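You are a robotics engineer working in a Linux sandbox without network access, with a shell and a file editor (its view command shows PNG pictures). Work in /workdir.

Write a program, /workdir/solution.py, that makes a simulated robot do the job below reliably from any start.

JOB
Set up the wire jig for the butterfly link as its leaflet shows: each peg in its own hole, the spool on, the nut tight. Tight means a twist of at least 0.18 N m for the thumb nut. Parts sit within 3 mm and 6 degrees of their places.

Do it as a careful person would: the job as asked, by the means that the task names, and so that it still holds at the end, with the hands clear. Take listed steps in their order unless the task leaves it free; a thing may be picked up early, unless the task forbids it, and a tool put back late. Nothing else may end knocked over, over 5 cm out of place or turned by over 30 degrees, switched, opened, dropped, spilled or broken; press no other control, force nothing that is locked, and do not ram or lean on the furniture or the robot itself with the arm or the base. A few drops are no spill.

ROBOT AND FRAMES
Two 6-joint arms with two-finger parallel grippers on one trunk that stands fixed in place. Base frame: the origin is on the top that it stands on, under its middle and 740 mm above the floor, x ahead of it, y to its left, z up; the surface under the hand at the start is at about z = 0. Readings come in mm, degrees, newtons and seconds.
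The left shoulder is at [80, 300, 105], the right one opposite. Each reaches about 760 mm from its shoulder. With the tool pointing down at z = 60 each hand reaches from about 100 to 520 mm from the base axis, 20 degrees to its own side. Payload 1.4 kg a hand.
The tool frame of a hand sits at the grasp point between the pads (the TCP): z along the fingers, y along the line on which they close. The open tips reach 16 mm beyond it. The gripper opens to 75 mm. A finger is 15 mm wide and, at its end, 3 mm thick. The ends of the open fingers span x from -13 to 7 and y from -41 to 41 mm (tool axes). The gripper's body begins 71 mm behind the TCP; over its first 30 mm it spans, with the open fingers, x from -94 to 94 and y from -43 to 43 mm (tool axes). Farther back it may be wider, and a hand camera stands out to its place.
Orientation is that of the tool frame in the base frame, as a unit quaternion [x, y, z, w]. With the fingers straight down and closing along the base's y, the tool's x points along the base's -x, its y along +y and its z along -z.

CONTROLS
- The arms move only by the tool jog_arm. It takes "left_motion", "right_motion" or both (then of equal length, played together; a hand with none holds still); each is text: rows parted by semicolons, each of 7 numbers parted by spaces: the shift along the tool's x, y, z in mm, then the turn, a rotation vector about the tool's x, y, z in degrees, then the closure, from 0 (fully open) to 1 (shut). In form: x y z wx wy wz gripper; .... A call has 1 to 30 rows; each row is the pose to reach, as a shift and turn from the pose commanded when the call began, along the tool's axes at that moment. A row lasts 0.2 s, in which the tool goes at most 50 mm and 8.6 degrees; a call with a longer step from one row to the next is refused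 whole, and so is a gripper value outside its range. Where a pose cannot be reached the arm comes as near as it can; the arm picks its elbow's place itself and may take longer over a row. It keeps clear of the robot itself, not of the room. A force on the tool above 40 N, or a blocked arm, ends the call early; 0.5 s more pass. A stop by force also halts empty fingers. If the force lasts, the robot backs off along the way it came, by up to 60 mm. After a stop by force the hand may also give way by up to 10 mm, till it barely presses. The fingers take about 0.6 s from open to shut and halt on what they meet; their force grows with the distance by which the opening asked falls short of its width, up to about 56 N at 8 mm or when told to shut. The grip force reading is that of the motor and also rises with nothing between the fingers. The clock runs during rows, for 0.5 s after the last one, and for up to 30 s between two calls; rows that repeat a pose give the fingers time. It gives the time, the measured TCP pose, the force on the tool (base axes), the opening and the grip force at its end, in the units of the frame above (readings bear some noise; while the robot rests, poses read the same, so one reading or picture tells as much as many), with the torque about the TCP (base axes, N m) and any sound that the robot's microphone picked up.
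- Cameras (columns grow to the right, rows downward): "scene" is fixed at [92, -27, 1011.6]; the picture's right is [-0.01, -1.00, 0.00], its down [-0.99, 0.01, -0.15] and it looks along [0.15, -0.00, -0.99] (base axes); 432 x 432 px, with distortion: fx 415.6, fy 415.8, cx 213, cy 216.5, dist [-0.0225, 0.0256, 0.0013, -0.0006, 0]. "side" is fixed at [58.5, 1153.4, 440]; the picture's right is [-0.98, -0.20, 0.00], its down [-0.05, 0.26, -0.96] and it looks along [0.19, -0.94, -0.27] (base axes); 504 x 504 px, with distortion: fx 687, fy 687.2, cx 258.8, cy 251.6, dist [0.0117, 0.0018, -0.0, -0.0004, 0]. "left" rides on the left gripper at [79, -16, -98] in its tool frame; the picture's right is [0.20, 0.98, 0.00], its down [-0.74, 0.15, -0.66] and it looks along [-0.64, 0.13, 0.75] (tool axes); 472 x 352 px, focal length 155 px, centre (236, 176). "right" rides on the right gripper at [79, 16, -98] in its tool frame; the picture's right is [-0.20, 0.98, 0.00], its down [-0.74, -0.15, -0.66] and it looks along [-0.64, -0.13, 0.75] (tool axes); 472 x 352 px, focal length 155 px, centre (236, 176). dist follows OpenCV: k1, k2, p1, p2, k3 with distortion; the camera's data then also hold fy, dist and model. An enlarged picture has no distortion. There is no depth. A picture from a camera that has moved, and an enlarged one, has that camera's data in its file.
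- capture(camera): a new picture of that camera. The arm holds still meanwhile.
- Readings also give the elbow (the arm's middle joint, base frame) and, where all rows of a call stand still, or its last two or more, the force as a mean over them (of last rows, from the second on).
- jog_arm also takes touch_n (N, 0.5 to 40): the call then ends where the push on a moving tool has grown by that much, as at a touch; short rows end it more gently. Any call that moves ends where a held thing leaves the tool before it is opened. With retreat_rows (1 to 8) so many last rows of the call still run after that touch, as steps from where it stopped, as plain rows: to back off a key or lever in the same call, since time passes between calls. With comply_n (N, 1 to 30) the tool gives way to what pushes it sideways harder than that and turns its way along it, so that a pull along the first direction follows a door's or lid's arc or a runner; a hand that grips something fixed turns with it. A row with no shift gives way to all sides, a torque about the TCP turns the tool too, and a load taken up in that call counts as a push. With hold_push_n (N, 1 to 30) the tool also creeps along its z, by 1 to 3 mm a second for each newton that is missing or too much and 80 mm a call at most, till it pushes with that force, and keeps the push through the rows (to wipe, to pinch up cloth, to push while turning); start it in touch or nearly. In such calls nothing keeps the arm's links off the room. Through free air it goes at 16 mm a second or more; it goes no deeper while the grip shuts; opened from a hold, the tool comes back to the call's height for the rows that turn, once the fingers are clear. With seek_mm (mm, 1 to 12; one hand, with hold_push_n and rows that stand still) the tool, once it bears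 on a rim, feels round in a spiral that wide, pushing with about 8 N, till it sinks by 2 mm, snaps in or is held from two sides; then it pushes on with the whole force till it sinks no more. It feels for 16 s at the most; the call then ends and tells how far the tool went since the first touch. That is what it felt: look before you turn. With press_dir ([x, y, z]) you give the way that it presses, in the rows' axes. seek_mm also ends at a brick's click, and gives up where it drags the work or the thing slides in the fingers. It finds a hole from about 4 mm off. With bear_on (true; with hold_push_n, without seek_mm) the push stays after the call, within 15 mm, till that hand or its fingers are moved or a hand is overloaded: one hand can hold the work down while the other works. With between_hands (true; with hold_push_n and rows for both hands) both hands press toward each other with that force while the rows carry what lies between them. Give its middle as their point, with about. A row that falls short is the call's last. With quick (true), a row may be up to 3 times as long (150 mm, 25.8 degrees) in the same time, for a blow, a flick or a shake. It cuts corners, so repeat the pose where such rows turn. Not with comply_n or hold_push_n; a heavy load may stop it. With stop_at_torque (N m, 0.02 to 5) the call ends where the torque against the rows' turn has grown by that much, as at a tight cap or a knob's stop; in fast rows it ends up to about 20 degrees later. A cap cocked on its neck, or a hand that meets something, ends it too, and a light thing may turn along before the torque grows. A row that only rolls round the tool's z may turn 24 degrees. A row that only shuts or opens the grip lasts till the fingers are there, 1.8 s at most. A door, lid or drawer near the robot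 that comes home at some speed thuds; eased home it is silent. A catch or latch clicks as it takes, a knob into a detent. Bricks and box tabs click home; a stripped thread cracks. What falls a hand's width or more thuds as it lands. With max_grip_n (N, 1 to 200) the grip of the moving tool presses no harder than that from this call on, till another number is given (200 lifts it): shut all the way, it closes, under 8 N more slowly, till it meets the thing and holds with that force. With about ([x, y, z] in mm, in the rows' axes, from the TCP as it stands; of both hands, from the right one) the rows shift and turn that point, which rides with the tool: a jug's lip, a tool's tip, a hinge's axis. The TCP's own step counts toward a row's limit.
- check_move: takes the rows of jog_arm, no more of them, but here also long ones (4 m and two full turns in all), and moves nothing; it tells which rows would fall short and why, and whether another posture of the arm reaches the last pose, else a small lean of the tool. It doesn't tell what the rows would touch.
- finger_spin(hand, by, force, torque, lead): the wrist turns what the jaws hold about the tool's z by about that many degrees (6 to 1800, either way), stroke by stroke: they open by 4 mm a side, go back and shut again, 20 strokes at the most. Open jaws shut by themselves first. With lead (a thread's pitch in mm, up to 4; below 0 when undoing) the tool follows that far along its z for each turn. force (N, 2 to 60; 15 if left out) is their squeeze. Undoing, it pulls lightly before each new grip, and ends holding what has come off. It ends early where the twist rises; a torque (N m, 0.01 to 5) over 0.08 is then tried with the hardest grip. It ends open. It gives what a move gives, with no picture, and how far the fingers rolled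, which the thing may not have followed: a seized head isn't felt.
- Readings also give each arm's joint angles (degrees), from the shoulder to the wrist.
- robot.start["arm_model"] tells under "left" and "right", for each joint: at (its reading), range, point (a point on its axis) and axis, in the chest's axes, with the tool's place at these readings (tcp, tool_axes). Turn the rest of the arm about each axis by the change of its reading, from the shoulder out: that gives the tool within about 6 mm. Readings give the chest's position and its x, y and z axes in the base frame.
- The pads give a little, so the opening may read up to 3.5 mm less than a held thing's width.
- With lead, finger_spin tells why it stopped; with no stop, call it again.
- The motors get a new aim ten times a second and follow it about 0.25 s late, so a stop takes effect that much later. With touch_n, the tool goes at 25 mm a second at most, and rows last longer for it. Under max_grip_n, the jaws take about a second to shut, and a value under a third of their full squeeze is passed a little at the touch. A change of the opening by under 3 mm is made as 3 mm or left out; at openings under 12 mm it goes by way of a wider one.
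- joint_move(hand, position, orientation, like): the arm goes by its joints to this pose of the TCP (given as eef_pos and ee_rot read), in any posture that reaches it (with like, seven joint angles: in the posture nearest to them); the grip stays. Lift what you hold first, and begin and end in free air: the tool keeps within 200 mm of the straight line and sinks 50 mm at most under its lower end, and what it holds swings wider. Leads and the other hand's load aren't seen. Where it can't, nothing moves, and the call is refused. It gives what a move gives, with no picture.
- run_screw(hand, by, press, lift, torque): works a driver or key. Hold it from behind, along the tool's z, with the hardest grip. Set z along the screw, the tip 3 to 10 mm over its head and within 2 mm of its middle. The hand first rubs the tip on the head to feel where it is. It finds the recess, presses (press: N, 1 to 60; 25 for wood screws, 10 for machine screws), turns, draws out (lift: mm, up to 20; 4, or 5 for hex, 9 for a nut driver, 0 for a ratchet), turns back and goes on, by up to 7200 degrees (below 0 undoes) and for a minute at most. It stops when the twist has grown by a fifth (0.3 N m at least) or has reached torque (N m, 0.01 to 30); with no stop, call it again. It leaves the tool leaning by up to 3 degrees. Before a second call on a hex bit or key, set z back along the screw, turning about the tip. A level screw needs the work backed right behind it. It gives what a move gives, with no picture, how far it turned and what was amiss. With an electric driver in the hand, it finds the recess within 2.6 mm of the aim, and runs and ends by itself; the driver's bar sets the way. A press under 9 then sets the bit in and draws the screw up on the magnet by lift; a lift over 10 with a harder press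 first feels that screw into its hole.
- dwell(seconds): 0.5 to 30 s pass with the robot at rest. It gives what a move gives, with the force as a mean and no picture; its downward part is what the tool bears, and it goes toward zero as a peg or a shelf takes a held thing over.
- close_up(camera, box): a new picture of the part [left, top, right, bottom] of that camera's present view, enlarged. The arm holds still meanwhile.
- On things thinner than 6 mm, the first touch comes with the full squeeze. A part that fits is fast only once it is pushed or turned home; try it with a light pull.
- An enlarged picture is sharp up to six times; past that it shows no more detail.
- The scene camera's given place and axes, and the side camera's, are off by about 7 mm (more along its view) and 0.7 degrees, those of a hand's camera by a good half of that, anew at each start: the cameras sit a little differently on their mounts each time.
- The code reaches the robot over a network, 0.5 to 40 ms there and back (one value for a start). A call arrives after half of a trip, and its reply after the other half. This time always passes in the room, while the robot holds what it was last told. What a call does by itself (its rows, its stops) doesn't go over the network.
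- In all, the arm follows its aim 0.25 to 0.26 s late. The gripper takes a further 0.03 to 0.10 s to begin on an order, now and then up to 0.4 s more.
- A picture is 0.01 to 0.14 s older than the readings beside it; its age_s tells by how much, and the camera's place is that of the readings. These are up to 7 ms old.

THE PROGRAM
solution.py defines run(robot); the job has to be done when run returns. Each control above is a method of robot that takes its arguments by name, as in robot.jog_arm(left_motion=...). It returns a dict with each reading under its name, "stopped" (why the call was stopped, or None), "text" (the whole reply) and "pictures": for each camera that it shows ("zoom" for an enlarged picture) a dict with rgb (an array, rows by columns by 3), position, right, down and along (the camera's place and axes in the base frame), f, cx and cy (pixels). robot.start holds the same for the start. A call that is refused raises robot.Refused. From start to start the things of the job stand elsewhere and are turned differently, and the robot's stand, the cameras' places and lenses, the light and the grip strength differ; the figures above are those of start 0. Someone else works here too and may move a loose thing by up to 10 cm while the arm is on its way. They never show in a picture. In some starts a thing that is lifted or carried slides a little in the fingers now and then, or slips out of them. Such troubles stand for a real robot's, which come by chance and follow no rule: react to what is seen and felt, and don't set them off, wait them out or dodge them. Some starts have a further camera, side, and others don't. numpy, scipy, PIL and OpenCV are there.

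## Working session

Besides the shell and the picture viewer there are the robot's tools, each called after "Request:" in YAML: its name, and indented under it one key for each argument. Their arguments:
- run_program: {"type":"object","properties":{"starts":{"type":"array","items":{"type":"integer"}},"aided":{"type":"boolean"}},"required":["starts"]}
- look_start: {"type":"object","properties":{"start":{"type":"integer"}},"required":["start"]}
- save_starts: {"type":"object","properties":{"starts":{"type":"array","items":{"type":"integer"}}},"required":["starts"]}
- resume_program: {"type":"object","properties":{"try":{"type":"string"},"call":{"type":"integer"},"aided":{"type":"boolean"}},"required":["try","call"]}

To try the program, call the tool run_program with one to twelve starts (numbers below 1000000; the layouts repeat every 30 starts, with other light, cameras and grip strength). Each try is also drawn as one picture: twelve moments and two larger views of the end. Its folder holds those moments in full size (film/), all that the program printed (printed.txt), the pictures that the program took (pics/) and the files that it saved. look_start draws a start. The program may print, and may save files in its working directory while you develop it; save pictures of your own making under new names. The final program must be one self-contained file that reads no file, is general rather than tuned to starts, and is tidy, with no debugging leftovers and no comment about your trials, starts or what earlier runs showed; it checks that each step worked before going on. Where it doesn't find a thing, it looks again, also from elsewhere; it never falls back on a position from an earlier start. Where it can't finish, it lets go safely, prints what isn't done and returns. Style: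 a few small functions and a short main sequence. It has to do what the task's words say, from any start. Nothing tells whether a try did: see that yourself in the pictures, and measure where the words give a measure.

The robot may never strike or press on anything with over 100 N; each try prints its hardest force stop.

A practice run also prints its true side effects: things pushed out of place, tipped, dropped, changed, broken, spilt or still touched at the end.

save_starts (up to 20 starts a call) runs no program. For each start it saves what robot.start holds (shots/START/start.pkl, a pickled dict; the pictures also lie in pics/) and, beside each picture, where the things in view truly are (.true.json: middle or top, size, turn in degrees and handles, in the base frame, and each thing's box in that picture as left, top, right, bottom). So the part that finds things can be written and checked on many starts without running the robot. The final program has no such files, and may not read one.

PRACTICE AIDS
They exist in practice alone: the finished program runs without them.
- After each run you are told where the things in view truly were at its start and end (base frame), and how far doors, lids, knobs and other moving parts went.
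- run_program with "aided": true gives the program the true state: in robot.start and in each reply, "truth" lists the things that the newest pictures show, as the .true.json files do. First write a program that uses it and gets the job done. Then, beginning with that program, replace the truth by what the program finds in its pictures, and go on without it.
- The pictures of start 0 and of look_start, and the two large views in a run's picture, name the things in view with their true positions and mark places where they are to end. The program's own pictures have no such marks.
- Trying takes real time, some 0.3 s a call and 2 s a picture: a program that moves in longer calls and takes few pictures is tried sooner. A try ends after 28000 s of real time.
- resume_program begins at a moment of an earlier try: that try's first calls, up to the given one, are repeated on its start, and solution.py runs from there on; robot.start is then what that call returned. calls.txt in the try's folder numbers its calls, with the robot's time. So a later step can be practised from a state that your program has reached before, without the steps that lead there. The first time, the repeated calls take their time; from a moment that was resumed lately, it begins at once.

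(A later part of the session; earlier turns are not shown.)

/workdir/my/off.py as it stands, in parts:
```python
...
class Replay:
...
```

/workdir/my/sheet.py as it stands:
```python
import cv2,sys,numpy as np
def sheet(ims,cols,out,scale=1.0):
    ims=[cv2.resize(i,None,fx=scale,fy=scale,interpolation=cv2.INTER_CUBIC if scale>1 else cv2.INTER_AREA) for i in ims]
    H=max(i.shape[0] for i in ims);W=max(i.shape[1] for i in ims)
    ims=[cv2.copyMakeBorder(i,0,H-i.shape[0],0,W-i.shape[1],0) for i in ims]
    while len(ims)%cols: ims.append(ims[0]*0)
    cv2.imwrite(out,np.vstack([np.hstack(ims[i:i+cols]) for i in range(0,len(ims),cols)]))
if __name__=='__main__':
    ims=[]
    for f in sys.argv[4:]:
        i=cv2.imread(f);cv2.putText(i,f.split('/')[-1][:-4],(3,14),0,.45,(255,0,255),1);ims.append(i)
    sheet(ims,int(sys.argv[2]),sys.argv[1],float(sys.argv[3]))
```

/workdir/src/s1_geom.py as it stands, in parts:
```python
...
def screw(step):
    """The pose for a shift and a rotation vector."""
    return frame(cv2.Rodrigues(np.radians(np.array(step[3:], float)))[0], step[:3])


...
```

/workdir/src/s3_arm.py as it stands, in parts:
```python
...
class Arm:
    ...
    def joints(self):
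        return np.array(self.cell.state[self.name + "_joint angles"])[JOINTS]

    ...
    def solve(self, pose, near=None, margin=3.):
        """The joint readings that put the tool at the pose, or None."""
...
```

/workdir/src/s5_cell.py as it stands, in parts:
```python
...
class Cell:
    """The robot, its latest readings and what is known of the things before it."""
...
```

```bash
cd /workdir && cut -c1-220 runs/011_start0/notes.txt | head -32;  cut -c1-220 runs/011_start7/notes.txt | sed -n 7,55p; python3 my/sheet.py my/a.png 1 1 runs/011_start0/shots0.jpg runs/011_start7/shots0.jpg
```

```text
50 survey blue [([150.0, 147.0, 30.0], 0, 1.31), ([223.0, -119.0, 20.0], 0, 1.23), ([37.0, -101.0, 20.0], 0, 1.2), ([1.0, -122.0, 20.0], 0, 1.13)]
53 survey red [([49.0, 96.0, 30.0], 0, 1.34), ([243.0, 146.0, 30.0], 0, 1.36), ([340.0, -35.0, 11.0], 165, 0.47)]
55 survey spool [([-150.0, 136.0, 25.0], 0, 1.63), ([-173.0, -260.0, 25.0], 30, 0.52)]
58 survey yellow [([82.0, 151.0, 30.0], 0, 1.39), ([338.0, -39.0, 9.0], 180, 1.26), ([-179.0, -88.0, 30.0], 0, 0.96)]
60 survey nut [([-184.0, -87.0, 20.0], 0, 1.46), ([-196.0, -21.0, 21.0], 15, 0.59)]
62 survey collar [([-197.0, -20.0, 14.0], 0, 1.61), ([-249.0, -264.0, 16.0], 75, 0.58)]
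62 plan blue [   1.34 -122.04   20.  ] 0 left cost 0.98 0.04 hold [ 0.5  0.  12. ] [-0.  0. -1.] open 27.00 [ 58.73   6.05 110.44  66.59  89.69  -5.19]
65 sight blue [   2.55 -122.57   17.97] moved [ 1.21 -0.53 -2.03] tilt 0.03 turned 0.03 score 1.53
72 sight blue [   1.75 -122.21   18.37] moved [-0.8   0.36  0.4 ] tilt 0.02 turned 0.05 score 1.65
76 sight blue [   2.99 -121.94   18.46] moved [1.24 0.27 0.08] tilt 0.09 turned 0.07 score 1.63
78 closing [ 0.81  0.08 -0.74] [-0.01 -0.   -1.  ]
81 held [ 0.82  0.36 11.77] moved [-0.49  0.36  0.51] axis [-0.01  0.   -1.  ] turned 0.28 score 1.09 open 12.90
83 held [ 0.59  0.43 12.83] moved [-0.24  0.07  1.07] axis [-0.01  0.01 -1.  ] turned 0.26 score 1.19 open 12.80
84 jig 30 [-0.05  1.3  -0.11  0.29 -0.3  -0.13]
86 hover [ 0.01  0.9  17.18] [-1.2, 2.2, -0.6]
87 jig 30 [ 0.24  1.36  0.06  0.06  0.13 -0.17]
93 hover [-1.72 -1.48 14.43] [1.5, -2.1, 0.0]
94 jig 28 [-0.58 -0.05  0.7  -0.14  0.02  0.  ]
99 hover [ 0.33 -0.21 13.47] [-1.3, 1.0, -0.7]
100 down 11.00 [ 0.4  -0.06 12.66] [-0.3, 0.8, -0.8] None
101 down 9.00 [-0.55 -0.88 11.09] [0.1, 0.0, 0.4] None
102 down 7.00 [-2.21 -2.47  8.98] [0.2, -1.2, 1.2] None
103 down 5.00 [-1.38 -2.52  7.82] [1.0, -0.9, 6.2] None
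104 down 3.00 [-1.97 -1.9   7.52] [0.7, -1.8, 11.2] None
105 down 1.00 [-2.1  -1.88  7.28] [2.1, -2.2, 13.7] None
106 down -1.00 [-2.51 -1.69  7.07] [2.6, -1.9, 17.8] None
107 down -3.00 [-2.19 -2.4   6.4 ] [2.0, -2.5, 22.8] None
110 sight blue [35.7  16.98 42.85] moved [ 3.2  16.98  5.85] tilt 12.61 turned 12.61 score 0.00
110 Traceback (most recent call last):
  File "solution.py", line 1303, in run
    try: _run(REC)
         ~~~~^^^^^
63 plan blue [ 121.5  -135.68   20.  ] 0 left cost 0.57 0.04 hold [ 0.5  0.  12. ] [-0.  0. -1.] open 27.00 [78.78 37.7  66.01 74.06 88.79 -5.28]
67 sight blue [ 123.9  -137.6    18.25] moved [ 2.39 -1.92 -1.75] tilt 0.04 turned 0.04 score 1.48
71 sight blue [ 123.79 -139.04   19.16] moved [-0.11 -1.45  0.91] tilt 0.03 turned 0.07 score 1.57
82 sight blue [ 122.05 -139.09   21.11] moved [-1.74 -0.04  1.94] tilt 0.04 turned 0.03 score 1.47
84 closing [-0.55  0.55 -0.51] [ 0. -0. -1.]
87 held [-0.81  0.69 10.94] moved [-0.76  0.69 -0.55] axis [ 0.01  0.01 -1.  ] turned 0.60 score 0.93 open 12.90
89 held [-0.89  0.69 10.95] moved [-0.08 -0.    0.01] axis [-0.    0.01 -1.  ] turned 0.41 score 1.06 open 12.90
90 jig 27 [-1.08  1.23 -0.23 -0.01 -0.31 -0.06]
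91 hover [ 0.07  0.21 18.86] [0.5, 0.9, 1.2]
92 jig 29 [-0.15  0.33 -0.18  0.18  0.25  0.11]
98 hover [-0.46 -1.01 14.2 ] [-1.2, 1.0, -0.2]
99 jig 29 [-0.32  0.51  0.57  0.05 -0.09 -0.17]
99 hover [-0.39 -0.41 13.63] [-1.2, 1.0, -0.2]
100 down 11.00 [-0.14  0.26 12.83] [-0.6, -0.3, 0.3] None
101 down 9.00 [-0.23  0.33 11.14] [-0.3, 0.1, 1.1] None
102 down 7.00 [-0.24  0.52  9.34] [-0.1, 0.3, 0.7] None
103 down 5.00 [-0.35  0.51  7.84] [-0.4, 0.6, 1.2] None
104 down 3.00 [0.38 1.22 5.92] [-0.3, 0.1, 1.6] None
105 down 1.00 [0.79 0.96 3.94] [-0.5, -0.9, 1.3] None
106 down -1.00 [0.51 1.13 0.91] [0.0, -0.9, 0.6] None
107 down -3.00 [ 0.42  1.09 -1.38] [0.8, -0.1, 0.8] None
110 sight blue [32.56  1.96 35.26] moved [ 0.06  1.96 -1.74] tilt 0.06 turned 0.06 score 1.66
110 plan blue [  7.55 -81.31  30.  ] 0 left cost 0.96 0.16 hold [ 0.5  0.  12. ] [-0. -0. -1.] open 27.00 [64.66 15.55 96.13 66.08 88.79 -4.39]
113 sight blue [  5.56 -84.3   32.37] moved [-1.99 -3.    2.37] tilt 0.15 turned 0.15 score 1.71
119 sight blue [  5.72 -84.11  31.07] moved [ 0.16  0.19 -1.3 ] tilt 0.18 turned 0.03 score 1.70
125 sight blue [  5.21 -84.28  31.1 ] moved [-0.51 -0.17  0.03] tilt 0.16 turned 0.12 score 1.58
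126 closing [ 0.34 -0.1   0.25] [-0. -0. -1.]
129 held [-1.6   0.69 14.61] moved [-2.43  0.69  2.36] axis [-0.01 -0.   -1.  ] turned 0.37 score 0.87 open 13.10
131 held [-2.51  0.93 15.78] moved [-0.92  0.24  1.17] axis [-0.02  0.   -1.  ] turned 0.72 score 1.01 open 13.10
132 jig 32 [-0.79  1.89 -0.63  0.   -0.23 -0.18]
136 hover [ 0.52  0.2  17.46] [2.4, -2.5, 0.0]
137 jig 33 [-1.27  0.71  1.09  0.11  0.06 -0.11]
143 hover [-0.44 -0.46 12.83] [0.6, -1.8, -0.2]
144 jig 33 [ 0.44 -0.82 -0.4  -0.01  0.03  0.03]
149 hover [-0.32  0.37 13.2 ] [-1.8, 1.2, -0.6]
150 down 11.00 [-1.21 -0.13 12.54] [-0.2, -0.7, 0.8] None
151 down 9.00 [-2.03  0.1  11.14] [0.2, -0.4, 0.2] None
152 down 7.00 [-2.09 -0.34  8.94] [0.1, -0.9, 0.5] None
153 down 5.00 [-1.85  0.02  7.83] [-0.1, 0.7, 1.1] None
154 down 3.00 [-1.61  0.06  7.35] [0.8, -1.6, 9.0] None
155 down 1.00 [-1.72 -0.23  6.63] [2.5, -2.2, 14.7] None
156 down -1.00 [-1.97 -0.23  6.12] [1.3, -2.3, 17.1] None
157 down -3.00 [-2.11 -0.38  5.82] [1.8, -3.0, 18.8] None
160 sight blue [42.16 36.47 54.4 ] moved [ 9.66  0.47 17.4 ] tilt 22.40 turned 22.40 score 0.25
160 Traceback (most recent call last):
  File "solution.py", line 1303, in run
    try: _run(REC)
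         ~~~~^^^^^
  File "solution.py", line 1275, in run
```

View /workdir/my/a.png

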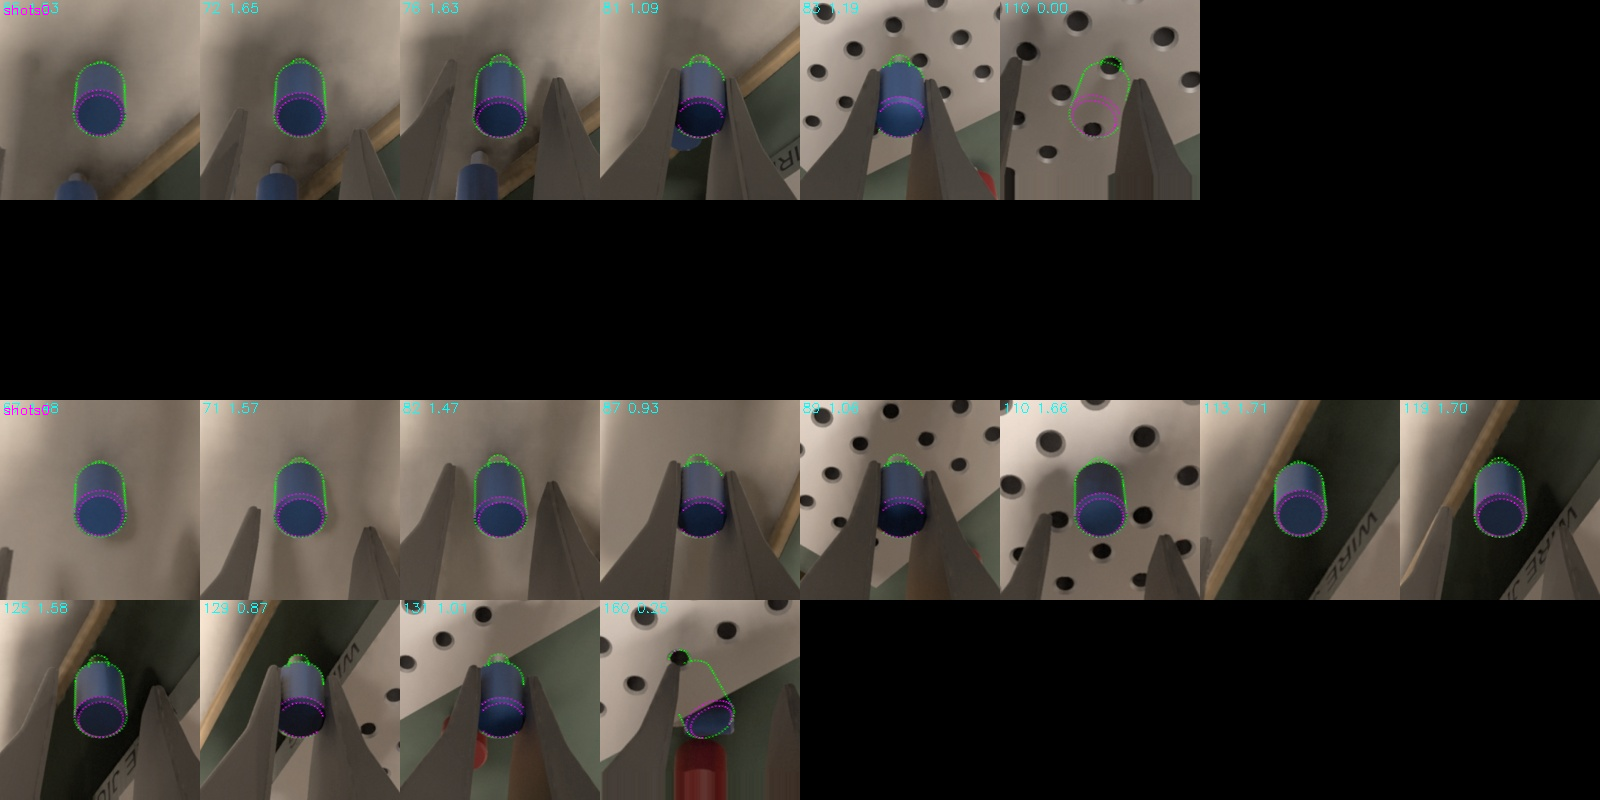

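```bash
cd /workdir && cat > my/t.py <<'E'
exec(open('/workdir/my/off.py').read())
rb=Replay(sys.argv[1]);cell=Cell(rb);a=cell.arms[0];cmd=a.reading;q=a.joints.copy();qc=q.copy()
for i,(n,k,r) in enumerate(rb.log):
    if 'left_motion' in k:
        rows=k['left_motion'].split(';');row=np.array(rows[-1].split(),float)[:6];cmd=cmd@screw(row);cell.state=r
        q2=a.solve(cmd,a.joints,margin=-5)
        if int(sys.argv[2])<=i<int(sys.argv[3]): print(i+1,len(rows),'dc',(q2-qc).round(2),'dq',(a.joints-q).round(1),'err',(q2-a.joints).round(2))
        q,qc=a.joints.copy(),q2
E
python3 my/t.py 011_start0 60 104; python3 my/t.py 011_start7 64 108
```

```text
63 18 dc [109.77  37.92   4.56 -13.19  -2.72  -5.97] dq [109.2  38.3   4.4 -12.3  -2.5  -5.1] err [ 0.21 -0.14  0.09 -0.32 -0.12 -0.36]
64 2 dc [-0. -0.  0. -0.  0. -0.] dq [ 0.2  0.   0.1 -0.2  0.   0. ] err [ 0.01 -0.14 -0.01 -0.12 -0.12 -0.36]
66 2 dc [-0.  0. -0. -0. -0. -0.] dq [ 0.   0.  -0.1  0.   0.   0. ] err [ 0.01 -0.14  0.09 -0.12 -0.12 -0.36]
67 2 dc [ 0.9   1.14  4.32 -5.27  0.33 -0.18] dq [ 0.4  1.2  4.2 -4.7  0.1 -0.1] err [ 0.51 -0.19  0.21 -0.7   0.11 -0.44]
68 1 dc [ 0.39 -0.14  0.23 -0.61  0.19 -0.11] dq [ 0.6  0.   0.2 -1.1  0.   0. ] err [ 0.3  -0.34  0.24 -0.2   0.3  -0.56]
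69 1 dc [-0.18 -0.24  0.11  0.37  0.2  -0.08] dq [-0.2 -0.4  0.6 -0.2  0.  -0.3] err [ 0.31 -0.17 -0.26  0.37  0.5  -0.34]
70 1 dc [ 0.01  0.34 -0.67  0.77  0.09  0.1 ] dq [ 0.2  0.  -0.4  0.1  0.2  0.1] err [ 0.12  0.17 -0.53  1.04  0.39 -0.34]
71 1 dc [-0.17  0.28 -0.25  0.62 -0.01  0.18] dq [-0.2  0.3 -0.5  0.9  0.1  0. ] err [ 0.15  0.15 -0.28  0.76  0.29 -0.15]
73 1 dc [-0.14 -0.14  0.34 -0.18 -0.02  0.02] dq [ 0.   0.1  0.   0.1 -0.1  0. ] err [ 0.01 -0.09  0.07  0.48  0.36 -0.14]
74 2 dc [-0.13  1.38  3.57 -5.08 -0.07 -0.04] dq [-0.1  1.6  3.  -3.6  0.   0. ] err [-0.03 -0.3   0.64 -1.    0.29 -0.17]
75 1 dc [-0.04 -0.24  0.57 -1.59 -0.02 -0.05] dq [-0.1 -0.1  0.6 -1.8  0.   0. ] err [ 0.03 -0.45  0.61 -0.79  0.27 -0.22]
77 1 dc [ 0.22  0.14 -0.47  0.42  0.14  0.06] dq [ 0.1  0.1 -0.1 -0.1  0.   0.1] err [ 0.16 -0.4   0.24 -0.26  0.41 -0.26]
78 1 dc [ 0.07  0.01 -0.22  0.51  0.04  0.07] dq [ 0.1 -0.1  0.   0.   0.  -0.1] err [ 0.13 -0.29  0.02  0.24  0.45 -0.09]
79 2 dc [ 0. -0.  0.  0.  0.  0.] dq [0.1 0.  0.  0.  0.  0. ] err [ 0.03 -0.29  0.02  0.24  0.45 -0.09]
80 5 dc [ 0.05 -2.44 -5.61  8.05 -0.    0.05] dq [ 0.1 -2.5 -5.5  7.4  0.  -0.1] err [-0.02 -0.23 -0.09  0.89  0.44  0.06]
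82 6 dc [-13.97  21.99 -33.97  12.26   0.2    1.39] dq [-13.9  22.1 -34.8  14.1   0.2   1.1] err [-0.09 -0.35  0.74 -0.95  0.44  0.35]
85 2 dc [ 0.41  0.39  4.43 -5.55  0.56  0.68] dq [ 0.3  0.   5.  -5.6  0.2  0.3] err [ 0.02  0.04  0.17 -0.9   0.8   0.73]
86 1 dc [ 0.13  0.44 -0.47  0.06  0.28  0.36] dq [ 0.1  0.1  0.1 -0.7  0.5  0.6] err [ 0.05  0.38 -0.4  -0.15  0.58  0.49]
88 1 dc [ 0.23  0.34  0.37 -0.41 -0.18 -0.2 ] dq [ 0.3  0.3  0.3 -0.6  0.   0.1] err [-0.02  0.41 -0.33  0.04  0.4   0.19]
89 1 dc [-0.07  0.1   0.04  0.26 -0.21 -0.24] dq [ 0.   0.3 -0.1 -0.1  0.1 -0.1] err [-0.09  0.21 -0.19  0.4   0.09  0.05]
90 1 dc [-0.06 -0.37  0.3   0.21 -0.23 -0.23] dq [-0.1  0.1 -0.1  0.3 -0.1  0. ] err [-0.05 -0.25  0.21  0.31 -0.04 -0.18]
91 1 dc [ 0.06 -0.36  0.35 -0.04 -0.16 -0.16] dq [-0.1 -0.1  0.2  0.  -0.1  0. ] err [ 0.11 -0.52  0.35  0.27 -0.1  -0.33]
92 1 dc [ 0.07 -0.09 -0.09  0.12 -0.16 -0.15] dq [ 0.1 -0.1  0.   0.1  0.   0. ] err [ 0.09 -0.51  0.26  0.29 -0.25 -0.48]
93 1 dc [ 0.05 -0.12 -0.03 -0.02 -0.11 -0.27] dq [ 0.  -0.6  0.6 -0.1  0.  -0.1] err [ 0.14 -0.03 -0.37  0.36 -0.36 -0.65]
95 1 dc [-0.03  0.35 -0.47  0.09 -0.19 -0.2 ] dq [-0.1  0.2 -0.8  0.1 -0.2 -0.4] err [ 0.2   0.12 -0.04  0.36 -0.36 -0.45]
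96 1 dc [-0.02  0.09  0.32 -0.04 -0.11  0.28] dq [ 0.   0.1  0.1  0.  -0.2 -0.1] err [ 0.19  0.11  0.18  0.32 -0.27 -0.07]
97 1 dc [ 0.02 -0.03  0.31 -0.03  0.18  0.22] dq [ 0.2 -0.1  0.5  0.   0.   0. ] err [ 0.    0.17 -0.02  0.29 -0.08  0.14]
98 1 dc [-0.07  0.07 -0.27  0.08  0.2   0.28] dq [-0.1  0.1 -0.2  0.   0.   0.1] err [ 0.03  0.14 -0.09  0.37  0.11  0.32]
99 1 dc [-0.05  0.07 -0.21  0.12  0.16  0.25] dq [ 0.   0.  -0.1  0.   0.1  0. ] err [-0.02  0.21 -0.2   0.49  0.17  0.57]
100 1 dc [-0.    0.04  0.4  -0.44 -0.   -0.  ] dq [0.  0.1 0.  0.  0.  0. ] err [-0.02  0.15  0.21  0.05  0.17  0.57]
101 1 dc [-0.    0.04  0.4  -0.44 -0.   -0.  ] dq [ 0.   0.1  0.3 -0.1  0.   0. ] err [-0.02  0.08  0.31 -0.29  0.17  0.57]
102 1 dc [-0.    0.04  0.39 -0.44 -0.   -0.  ] dq [ 0.   0.   0.6 -0.2  0.   0. ] err [-0.02  0.13  0.1  -0.52  0.17  0.57]
103 1 dc [-0.    0.05  0.39 -0.43  0.   -0.  ] dq [ 0.1  0.   0.2 -0.3  0.   0. ] err [-0.12  0.17  0.29 -0.66  0.17  0.57]
104 1 dc [ 0.    0.05  0.38 -0.43  0.    0.  ] dq [-0.2  0.   0.1 -0.2  0.   0. ] err [ 0.08  0.22  0.57 -0.89  0.17  0.57]
65 7 dc [ 33.75  18.24 -10.94  -1.02  -0.67  -1.69] dq [ 33.8  18.  -11.1  -0.9  -0.8  -1.5] err [-0.09 -0.08  0.25 -0.34 -0.25 -0.88]
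66 2 dc [ 0.  0. -0.  0. -0.  0.] dq [ 0.2  0.2 -0.3  0.   0.   0. ] err [-0.29 -0.28  0.55 -0.34 -0.25 -0.88]
68 2 dc [-0.  0. -0.  0. -0. -0.] dq [ 0.   0.   0.   0.   0.  -0.1] err [-0.29 -0.28  0.55 -0.34 -0.25 -0.78]
69 2 dc [ 0.48  0.05  5.35 -5.34  0.15 -0.59] dq [ 0.2  0.   5.8 -4.8  0.1 -0.7] err [-0.02 -0.23  0.1  -0.87 -0.2  -0.66]
70 1 dc [ 0.23  0.12 -0.45 -0.34  0.13 -0.01] dq [ 0.2  0.  -0.4 -0.8  0.   0. ] err [ 0.01 -0.11  0.05 -0.41 -0.08 -0.67]
72 1 dc [ 0.27  0.01 -0.23  0.59  0.15  0.34] dq [ 0.2  0.   0.1 -0.2  0.   0. ] err [ 0.08 -0.1  -0.28  0.38  0.07 -0.34]
73 1 dc [ 0.09  0.07 -0.4   0.87  0.16  0.32] dq [ 0.2  0.  -0.2  0.2  0.   0. ] err [-0.03 -0.03 -0.48  1.04  0.23 -0.01]
74 1 dc [-0.1   0.01 -0.06  0.53  0.06  0.29] dq [-0.2  0.2 -0.6  1.1  0.   0. ] err [ 0.07 -0.22  0.06  0.47  0.3   0.28]
75 1 dc [ 0.01 -0.13  0.51 -0.47  0.06  0.25] dq [0.  0.  0.2 0.2 0.  0. ] err [ 0.08 -0.34  0.36 -0.2   0.36  0.52]
76 1 dc [ 0.04 -0.11  0.3  -0.6   0.02  0.28] dq [ 0.1 -0.1  0.6 -0.3  0.   0.2] err [ 0.01 -0.36  0.06 -0.5   0.38  0.6 ]
77 1 dc [-0.11 -0.08 -0.32 -0.33 -0.01  0.14] dq [-0.2  0.   0.  -0.6  0.1  0.3] err [ 0.11 -0.44 -0.27 -0.23  0.26  0.44]
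78 1 dc [ 0.16  0.64  3.38 -4.12  0.07 -0.09] dq [ 0.1  0.3  2.5 -3.   0.   0. ] err [ 0.17 -0.1   0.62 -1.35  0.33  0.35]
79 1 dc [-0.03  0.35  0.82 -1.08 -0.09 -0.28] dq [ 0.1  0.2  1.1 -1.8  0.1  0. ] err [ 0.03  0.06  0.34 -0.63  0.15  0.08]
80 1 dc [-0.06  0.19 -0.26  0.72 -0.09 -0.23] dq [-0.2  0.2  0.  -0.1 -0.1 -0.1] err [ 0.17  0.05  0.08  0.2   0.16 -0.05]
81 1 dc [ 0.12 -0.03 -0.19  0.79 -0.01 -0.13] dq [ 0.2  0.1 -0.3  0.7  0.   0. ] err [ 0.1  -0.09  0.19  0.29  0.14 -0.18]
83 1 dc [-0.1  -0.6   0.39  0.21 -0.04 -0.19] dq [ 0.  -0.1  0.2  0.2  0.   0. ] err [-0.01 -0.58  0.37  0.3   0.1  -0.37]
84 1 dc [-0.02 -0.61  0.28  0.   -0.09 -0.26] dq [ 0.  -0.4  0.2  0.2  0.   0. ] err [-0.03 -0.79  0.46  0.1   0.01 -0.63]
85 2 dc [-0. -0.  0. -0. -0. -0.] dq [-0.1  0.   0.1 -0.1  0.  -0.1] err [ 0.07 -0.79  0.36  0.2   0.01 -0.53]
86 5 dc [ 0.   -0.86 -6.59  7.45 -0.01  0.  ] dq [ 0.  -1.1 -6.4  7.3  0.  -0.1] err [ 0.08 -0.55  0.17  0.35  0.01 -0.43]
88 7 dc [-25.3   -7.83   7.56   0.42   0.48   4.78] dq [-25.1  -8.2   7.3   1.9   0.5   4. ] err [-0.13 -0.18  0.43 -1.13 -0.01  0.35]
91 2 dc [-0.04  0.11  6.03 -6.95 -0.21  0.97] dq [ 0.   0.2  5.7 -6.6  0.   1. ] err [-0.17 -0.27  0.77 -1.49 -0.22  0.32]
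93 1 dc [ 0.06 -0.39  1.79 -1.89  0.04  0.2 ] dq [-0.1 -0.1  2.  -2.5  0.   0.1] err [-0.01 -0.57  0.56 -0.88 -0.18  0.42]
94 1 dc [ 0.14 -0.24 -0.31  0.71  0.08  0.01] dq [ 0.1 -0.4  0.2 -0.2  0.   0. ] err [ 0.03 -0.4   0.06  0.03 -0.1   0.43]
95 1 dc [ 0.07  0.05 -0.48  0.85  0.07 -0.06] dq [ 0.1  0.1 -0.4  0.4  0.   0.1] err [-0.   -0.45 -0.03  0.48 -0.03  0.27]
96 1 dc [-0.04 -0.05  0.02  0.47  0.06 -0.16] dq [ 0.1 -0.1 -0.3  0.7  0.   0. ] err [-0.14 -0.41  0.29  0.25  0.03  0.11]
97 1 dc [-0.14  0.01  0.29 -0.22  0.12 -0.01] dq [-0.3  0.   0.5  0.1  0.   0. ] err [ 0.02 -0.4   0.08 -0.07  0.15  0.1 ]
98 1 dc [ 0.2   0.04 -0.13 -0.35  0.14 -0.08] dq [ 0.2  0.1 -0.3  0.   0.1  0. ] err [ 0.02 -0.46  0.25 -0.42  0.19  0.02]
100 1 dc [ 0.    0.08  0.33 -0.42  0.    0.  ] dq [ 0.   0.   0.1 -0.3  0.   0. ] err [ 0.02 -0.37  0.48 -0.54  0.19  0.03]
101 1 dc [ 0.    0.08  0.33 -0.41  0.    0.  ] dq [ 0.   0.1  0.3 -0.3  0.   0. ] err [ 0.02 -0.39  0.51 -0.65  0.19  0.03]
102 1 dc [ 0.    0.09  0.33 -0.42  0.    0.  ] dq [ 0.   0.   0.4 -0.5  0.   0. ] err [ 0.03 -0.31  0.44 -0.57  0.19  0.04]
103 1 dc [ 0.    0.09  0.32 -0.41  0.    0.  ] dq [ 0.   0.   0.3 -0.3  0.   0. ] err [ 0.03 -0.22  0.46 -0.68  0.19  0.04]
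104 1 dc [ 0.    0.09  0.32 -0.41 -0.    0.  ] dq [-0.1  0.2  0.1 -0.5  0.   0. ] err [ 0.14 -0.32  0.69 -0.59  0.19  0.04]
105 1 dc [ 0.    0.09  0.32 -0.41  0.    0.  ] dq [ 0.1  0.1  0.3 -0.4  0.   0. ] err [ 0.04 -0.33  0.7  -0.6   0.19  0.05]
106 1 dc [ 0.    0.09  0.32 -0.41  0.    0.  ] dq [-0.1 -0.1  0.7 -0.8  0.   0. ] err [ 0.14 -0.13  0.32 -0.22  0.19  0.05]
107 1 dc [ 0.    0.1   0.31 -0.41 -0.    0.  ] dq [ 0.   0.1  0.5 -0.5  0.   0. ] err [ 0.15 -0.14  0.13 -0.13  0.19  0.06]
108 2 dc [ 0. -0.  0. -0. -0.  0.] dq [-0.1  0.   0.2  0.  -0.1  0. ] err [ 0.25 -0.14 -0.07 -0.13  0.29  0.06]
```

```bash
cd /workdir && ls && wc -l src/* && cat src/s0_head.py src/s1_geom.py src/s2_view.py
```

```text
__pycache__
my
pics
runs
shots
solution.py
src
start0
   82 src/s0_head.py
  101 src/s1_geom.py
  189 src/s2_view.py
  171 src/s2b_parts.py
   39 src/s2c_survey.py
  163 src/s3_arm.py
  102 src/s4_plan.py
  105 src/s5_cell.py
  166 src/s6_grasp.py
  157 src/s7_act.py
 1275 total
"""Set up the wire jig for the butterfly link.

Units are mm, degrees and newtons. All places are in the jig's frame: the origin lies on the table
under the middle of the plate, x runs from the stud toward the holes, y toward the leaflet, z up.
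A part's frame has its origin in the middle of its body and z along its axis, up when it is fitted.
"""
import copy
import functools
import itertools
from dataclasses import dataclass

import cv2
import numpy as np
from scipy import ndimage
from scipy.optimize import least_squares
from scipy.spatial import cKDTree
from scipy.spatial.transform import Rotation

inv, norm = np.linalg.inv, np.linalg.norm
UP = np.array([0., 0., 1.])

# ---------------------------------------------------------------- the kit and its leaflet

PLATE_TOP = 28.
HOLES = np.array([[-21.5 + 18 * col, 36. - 18 * row, PLATE_TOP] for row in range(5) for col in range(7)])
STUD = np.array([-72.5, 0., PLATE_TOP])
STUD_TOP = 82.
BOARD = np.array([[-252., -90, 0], [268, 190, 10]])
PLATE = np.array([[-107.5, -56, 0], [107.5, 56, PLATE_TOP]])
RACK = np.array([[138., -42, 0], [266, 102, 25]])
BASKET = np.array([[425., -115, 0], [690, 220, 95]])
LEAFLET_FOOT, LEAFLET_SPAN, LEAFLET_LEAN = 212., (-235., 270.), np.radians(27)
TILES = np.array([[x, y, 15.] for x in (-270, -70, 130, 330) for y in (-120, 105)])

# (row, column) in the leaflet's view from above; the stud lies beside column 0
PATTERN = {"blue": [(2, 3), (0, 3), (3, 0), (3, 6)], "yellow": [(1, 1), (1, 5)], "red": [(4, 2), (4, 4)]}


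@dataclass(frozen=True)
class Shape:
    """A solid of revolution: a body about the origin and, under it, a thinner stem (pin or boss)."""
    radius: float
    half: float
    stem_radius: float
    stem: float
    bore: float
    chamfer_contrast: float
    profile: tuple

    @property
    def size(self):
        return norm(self.profile, axis=1).max()

    @property
    def girth(self):
        """About the length of its outline."""
        return 7 * self.radius + 4 * self.half

    def surface(self):
        angles = np.radians(np.arange(0, 360, 15))
        return np.vstack([np.c_[r * np.cos(angles), r * np.sin(angles), z + 0 * angles] for r, z in self.profile])


def peg_shape(r):
    return Shape(r, 9., 3., 11., 0., .3, ((0, -20), (2.1, -20), (3, -18.8), (3, -9), (r, -8.8), (r, 8), (r - 1, 9), (0, 9)))


SHAPES = {
    "blue": peg_shape(7.), "yellow": peg_shape(13.), "red": peg_shape(10.),
    "spool": Shape(25., 15., 0., 0., 4.5, .4, ((4.5, -15), (25, -15), (25, -12), (21.8, -12), (21.8, 12), (25, 12),
                                               (25, 15), (5.5, 15), (4.5, 14))),
    "collar": Shape(15., 4.5, 0., 0., 4.5, .4, ((5.5, -4.5), (14.4, -4.5), (15, -3.9), (15, 3.9), (14.4, 4.5),
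                                                (5.5, 4.5), (4.5, 3.5), (4.5, -3.5))),
    "nut": Shape(13., 4.5, 7., 5., 4.1, .6, ((4.1, -9.5), (7.2, -9.5), (7.2, -4.5), (13.2, -4.4), (13.2, 3.1),
                                             (12.2, 4.5), (4.9, 4.5), (4.1, 3.7))),
}


class Trouble(Exception):
    """A step that did not work."""


# ---------------------------------------------------------------- geometry

def frame(rotation=np.eye(3), position=(0, 0, 0)):
    pose = np.eye(4)
    pose[:3, :3], pose[:3, 3] = rotation, position
    return pose


def shift(vector):
    return frame(position=vector)


def screw(step):
    """The pose for a shift and a rotation vector."""
    return frame(cv2.Rodrigues(np.radians(np.array(step[3:], float)))[0], step[:3])


def unscrew(pose):
    return np.r_[pose[:3, 3], Rotation.from_matrix(pose[:3, :3]).as_rotvec(degrees=True)]


def turn(axis, angle):
    return screw(np.r_[0, 0, 0, np.eye(3)["xyz".index(axis)] * angle])


def apply(pose, points):
    return np.asarray(points) @ pose[:3, :3].T + pose[:3, 3]


def unit(vectors):
    return vectors / (norm(vectors, axis=-1, keepdims=True) + 1e-12)


def angle_between(a, b):
    return np.degrees(np.arccos(np.clip(unit(a) @ unit(b), -1, 1)))


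def frame_along(axis, position):
    """A pose whose z is the axis and whose y is level."""
    return shift(position) @ turn("z", np.degrees(np.arctan2(axis[1], axis[0]))) @ turn("y", angle_between(UP, axis))


def directions(step, max_tilt):
    """Evenly spread axes, up to a tilt from upright."""
    tilts = np.radians(np.arange(0, max_tilt + 1, step))
    return np.array([[np.sin(tilt) * np.cos(angle), np.sin(tilt) * np.sin(angle), np.cos(tilt)] for tilt in tilts
                     for angle in np.linspace(0, 2 * np.pi, max(1, round(360 / step * np.sin(tilt))), endpoint=False)])


def aligned(pose, hold, goal):
    """The tool pose, turned least from the given one, that puts a part so held at the goal."""
    axis = (pose @ hold)[:3, 2]
    rotation = screw(np.r_[0, 0, 0, unit(np.cross(axis, goal[:3, 2])) * angle_between(axis, goal[:3, 2])]) @ frame(pose[:3, :3])
    return shift(goal[:3, 3]) @ rotation @ shift(-hold[:3, 3])


def tool_pose(position, heading, pitch=0.):
    """Fingers down, the camera behind as seen along the heading; a pitch lowers the camera's side."""
    return shift(position) @ turn("z", heading) @ turn("y", 180 - pitch)


def box_distance(points, box):
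    gap = np.maximum(box[0] - points, points - box[1])
    return norm(np.maximum(gap, 0), axis=-1) + np.minimum(gap.max(-1), 0)


def cylinder_distance(points, radius, low, high):
    gap = np.stack([np.hypot(points[..., 0], points[..., 1]) - radius,
                    np.maximum(low - points[..., 2], points[..., 2] - high)], -1)
    return norm(np.maximum(gap, 0), axis=-1) + np.minimum(gap.max(-1), 0)


@dataclass(eq=False)
class Part:
    kind: str
    pose: np.ndarray
    score: float = 0.
    fitted: bool = False

    @property
    def shape(self):
        return SHAPES[self.kind]

    @property
    def centre(self):
        return self.pose[:3, 3]

    @property
    def axis(self):
        return self.pose[:3, 2]

    @property
    def tilt(self):
        return angle_between(UP, self.axis)

    def distance(self, points):
        local, shape = apply(inv(self.pose), points), self.shape
        return np.minimum(cylinder_distance(local, shape.radius, -shape.half, shape.half),
                          cylinder_distance(local, shape.stem_radius, -shape.half - shape.stem, 0))


# ---------------------------------------------------------------- pictures

class View:
    """An enlarged picture and the pose from which it was taken."""

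    def __init__(self, picture, pose, arm=None):
        self.rgb, self.pose, self.arm = picture["rgb"].astype(np.float32), pose, arm
        self.f, self.middle = picture["f"], np.array([picture["cx"], picture["cy"]]) - .5
        if arm:
            self.reading, self.joints, self.opening = camera_pose(picture) @ inv(arm.mount), arm.joints, arm.opening

    @property
    def eye(self):
        return self.pose[:3, 3]

    def project(self, local):
        return self.middle + self.f * local[..., :2] / np.maximum(local[..., 2:], 1.)

    def pixels(self, points):
        return self.project((points - self.eye) @ self.pose[:3, :3])

    def rays(self, pixels):
        flat = (np.asarray(pixels, float) - self.middle) / self.f
        return unit(np.concatenate([flat, np.ones_like(flat[..., :1])], -1) @ self.pose[:3, :3].T)

    def at_height(self, pixels, z):
        rays = self.rays(pixels)
        return self.eye + rays * (z - self.eye[2]) / rays[..., 2:]

    def contains(self, pixels, border=0.):
        return ((pixels >= border) & (pixels <= np.array(self.rgb.shape[1::-1]) - 1 - border)).all(-1)

    def shows(self, points):
        """Which points lie in the picture and not behind a finger of the hand that took it."""
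        shown = self.contains(self.pixels(points), 3)
        if self.arm:
            points, eye = apply(self.arm.lens @ inv(self.pose), points), self.arm.lens[:3, 3]
            x, y, z = (points[:, None] + unit(eye - points)[:, None] * np.arange(0, 90, 2.)[:, None]).T
            depth = np.abs(y) - self.opening / 2
            shown &= ~((z < TIP + 1) & (x < 8) & (x > finger_back(z) - 1) & (depth > -.4) & (depth < 6.5 - .2 * z)).any(0)
        return shown

    def smooth(self):
        return cv2.GaussianBlur(self.rgb, (0, 0), .9)

    def facing(self, centre, radius, scale):
        """The view turned straight at the centre and cut to the radius, scale pixels to the mm."""
        view, half = copy.copy(self), int(radius * scale)
        view.pose, view.f = frame_along(centre - self.eye, self.eye), scale * norm(centre - self.eye)
        view.middle = np.array([half, half], float)
        grid = np.stack(np.meshgrid(*[np.arange(2 * half + 1)] * 2), -1)
        view.rgb = sample(cv2.GaussianBlur(self.rgb, (0, 0), .35 * self.f / view.f), self.pixels(self.eye + 100 * view.rays(grid)))
        return view

    def from_above(self, low, high, z, scale):
        """The picture as a map of the level z, scale pixels to the mm, and where it is covered."""
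        xs, ys = np.meshgrid(np.arange(low[0], high[0], 1 / scale), np.arange(low[1], high[1], 1 / scale))
        pixels = self.pixels(np.stack([xs, ys, np.full_like(xs, z)], -1))
        return sample(self.rgb, pixels), self.contains(pixels)


def sample(image, pixels):
    grid = pixels.astype(np.float32).reshape(len(pixels), -1, 2)
    values = cv2.remap(image, grid, None, cv2.INTER_LINEAR, borderMode=cv2.BORDER_REPLICATE)
    return values.reshape(pixels.shape[:-1] + image.shape[2:])


def close_up(cell, camera, pose, centre, radius):
    """An enlarged picture of the ball about the centre, by a camera at that pose."""
    whole = View(cell.robot.start["pictures"][camera], pose)
    corners = whole.pixels(centre + radius * directions(45, 180))
    size = np.array(whole.rgb.shape[1::-1])
    half = size / 2 * np.clip((np.ptp(corners, axis=0) / size).max(), 1 / 6, 1)
    middle = np.clip((corners.min(0) + corners.max(0)) / 2, half, size - half)
    box = [int(round(value)) for value in (*(middle - half), *(middle + half))]
    return cell.call("close_up", camera=camera, box=box)["pictures"]["zoom"]


def look(cell, arm, centre, radius):
    """A view of a place in the room from a hand's camera or, with no arm, from the scene camera."""
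    if arm is None:
        return View(close_up(cell, "scene", cell.scene_pose, centre, radius), cell.scene_pose)
    picture = close_up(cell, arm.name, arm.pose @ arm.lens, centre, radius)
    return View(picture, arm.local @ arm.corrected(camera_pose(picture) @ inv(arm.mount), arm.joints) @ arm.lens, arm)


def look_at_hand(arm, centre, radius):
    """A view in the tool frame."""
    return View(close_up(arm.cell, arm.name, arm.lens, np.array(centre), radius), arm.lens, arm)


# ---------------------------------------------------------------- finding the jig

def dark_spots(view, low, high, scale=3):
    """Middles of the round dark spots, as large as the jig's holes, at the level of its plate."""
    level = PLATE_TOP - 1
    image, covered = view.from_above(low, high, level, scale)
    grey = cv2.GaussianBlur(image.mean(2), (0, 0), .4 * scale)
    ground = cv2.morphologyEx(grey, cv2.MORPH_CLOSE, cv2.getStructuringElement(cv2.MORPH_ELLIPSE, (11 * scale,) * 2))
    dark = 1 - grey / (ground + 3)
    response = cv2.GaussianBlur(np.clip(dark - .25, 0, .3), (0, 0), 2 * scale)
    covered = ndimage.minimum_filter(covered, 11 * scale, mode="constant")
    peaks = (response == ndimage.maximum_filter(response, 8 * scale)) & (response > .07) & covered
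    spots, reach = [], 5 * scale
    for row, col in np.argwhere(peaks):
        patch = np.clip(dark[row - reach:row + reach + 1, col - reach:col + reach + 1] - .65 * dark[row, col], 0, .1)
        if patch.any() and not patch[[0, -1]].any() and not patch[:, [0, -1]].any():
            spots.append([*(low + (ndimage.center_of_mass(patch)[::-1] + np.array([col, row]) - reach) / scale), level])
    return np.array(spots).reshape(-1, 3)


def match_grid(spots, max_shift):
    """Pair the spots with the jig's holes by growing the grid from a seed; gives both lists of indices."""
    best, grid = (0, [], []), HOLES[:, :2]
    if len(spots) < 8:
        return best[1:]
    tree = cKDTree(spots[:, :2])
    crowded = np.argsort(tree.query(spots[:, :2], 8)[0].sum(1))
    for seed, hole in itertools.product(spots[crowded[:3], :2], grid):
        if norm(seed - hole) > max_shift:
            continue
        placed = grid + seed - hole
        for reach, tolerance in ((27, 5), (45, 3), (200, 3), (200, 2)):
            gaps, nearest = tree.query(placed)
            good = (gaps < tolerance) & (norm(grid - hole, axis=1) < reach)
            warp = cv2.findHomography(grid[good], spots[nearest[good], :2])[0] if good.sum() >= 5 else None
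            if warp is None:
                break
            placed = cv2.perspectiveTransform(grid[None], warp)[0]
        else:
            best = max(best, (good.sum() - .01 * norm(seed - hole), np.flatnonzero(good), nearest[good]), key=lambda m: m[0])
    return best[1:]


def resect(view, points, pixels, spread):
    """The view's pose that best explains the pixels, given how far off it may be (mm, degrees)."""
    spread = np.repeat(spread, 3)

    def errors(step):
        seen = view.project(apply(inv(view.pose @ screw(step)), points))
        return np.r_[(seen - pixels).ravel() / .35, step / spread]

    return view.pose @ screw(least_squares(errors, np.zeros(6), loss="soft_l1").x)


def register(view, max_shift, spread):
    """Correct the view's pose by the jig's holes; gives the indices of the holes that it shows."""
    low, high = HOLES.min(0)[:2] - max_shift - 10, HOLES.max(0)[:2] + max_shift + 10
    spots = dark_spots(view, low, high)
    holes, chosen = match_grid(spots, max_shift)
    if len(holes) < 8:
        return []
    view.pose = resect(view, HOLES[holes] - UP, view.pixels(spots[chosen]), spread)
    return holes


def find_jig(cell):
    """Place the robot and the scene camera in the jig's frame."""
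    cell.base = np.eye(4)
    cell.scene_pose = camera_pose(cell.robot.start["pictures"]["scene"])
    for middle in ((290, 30), (290, 200), (290, -140)):
        view = look(cell, None, np.r_[middle, PLATE_TOP], 210)
        spots = dark_spots(view, np.subtract(middle, 230.), np.add(middle, 230.), 2)
        if len(spots) < 30:
            continue
        gaps, near = cKDTree(spots).query(spots, 5)
        links = (spots[near] - spots[:, None])[np.abs(gaps - 18) < 1.5]
        field = np.median(spots[(np.abs(gaps - 18) < 1.5).sum(1) >= 3], axis=0)
        heading = np.degrees(np.angle(((links[:, 0] + 1j * links[:, 1]) ** 4).sum())) / 4
        found = []
        for quarter in range(4):
            base = shift(HOLES.mean(0) * [1, 1, 0]) @ turn("z", -heading - 90 * quarter) @ shift(-field * [1, 1, 0])
            holes, chosen = match_grid(apply(base, spots), 40)
            if len(holes) >= 28:
                base = shift((HOLES[holes] - apply(base, spots[chosen])).mean(0) * [1, 1, 0]) @ base
                ends = apply(inv(base), [[x, y, PLATE_TOP] for x in (-55, 122) for y in (-45, -25, 25, 45)])
                light = sample(view.rgb, view.pixels(ends)).mean(1)
                found.append((light[:4].mean() - light[4:].mean(), base))
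        if found:
            cell.base = max(found, key=lambda guess: guess[0])[1]
            cell.scene_pose = cell.base @ cell.scene_pose
            view = look(cell, None, HOLES.mean(0), 90)
            if len(register(view, 8, (9, .7))) >= 25:
                cell.scene_pose = view.pose
                return
    raise Trouble("the jig was not found")
```

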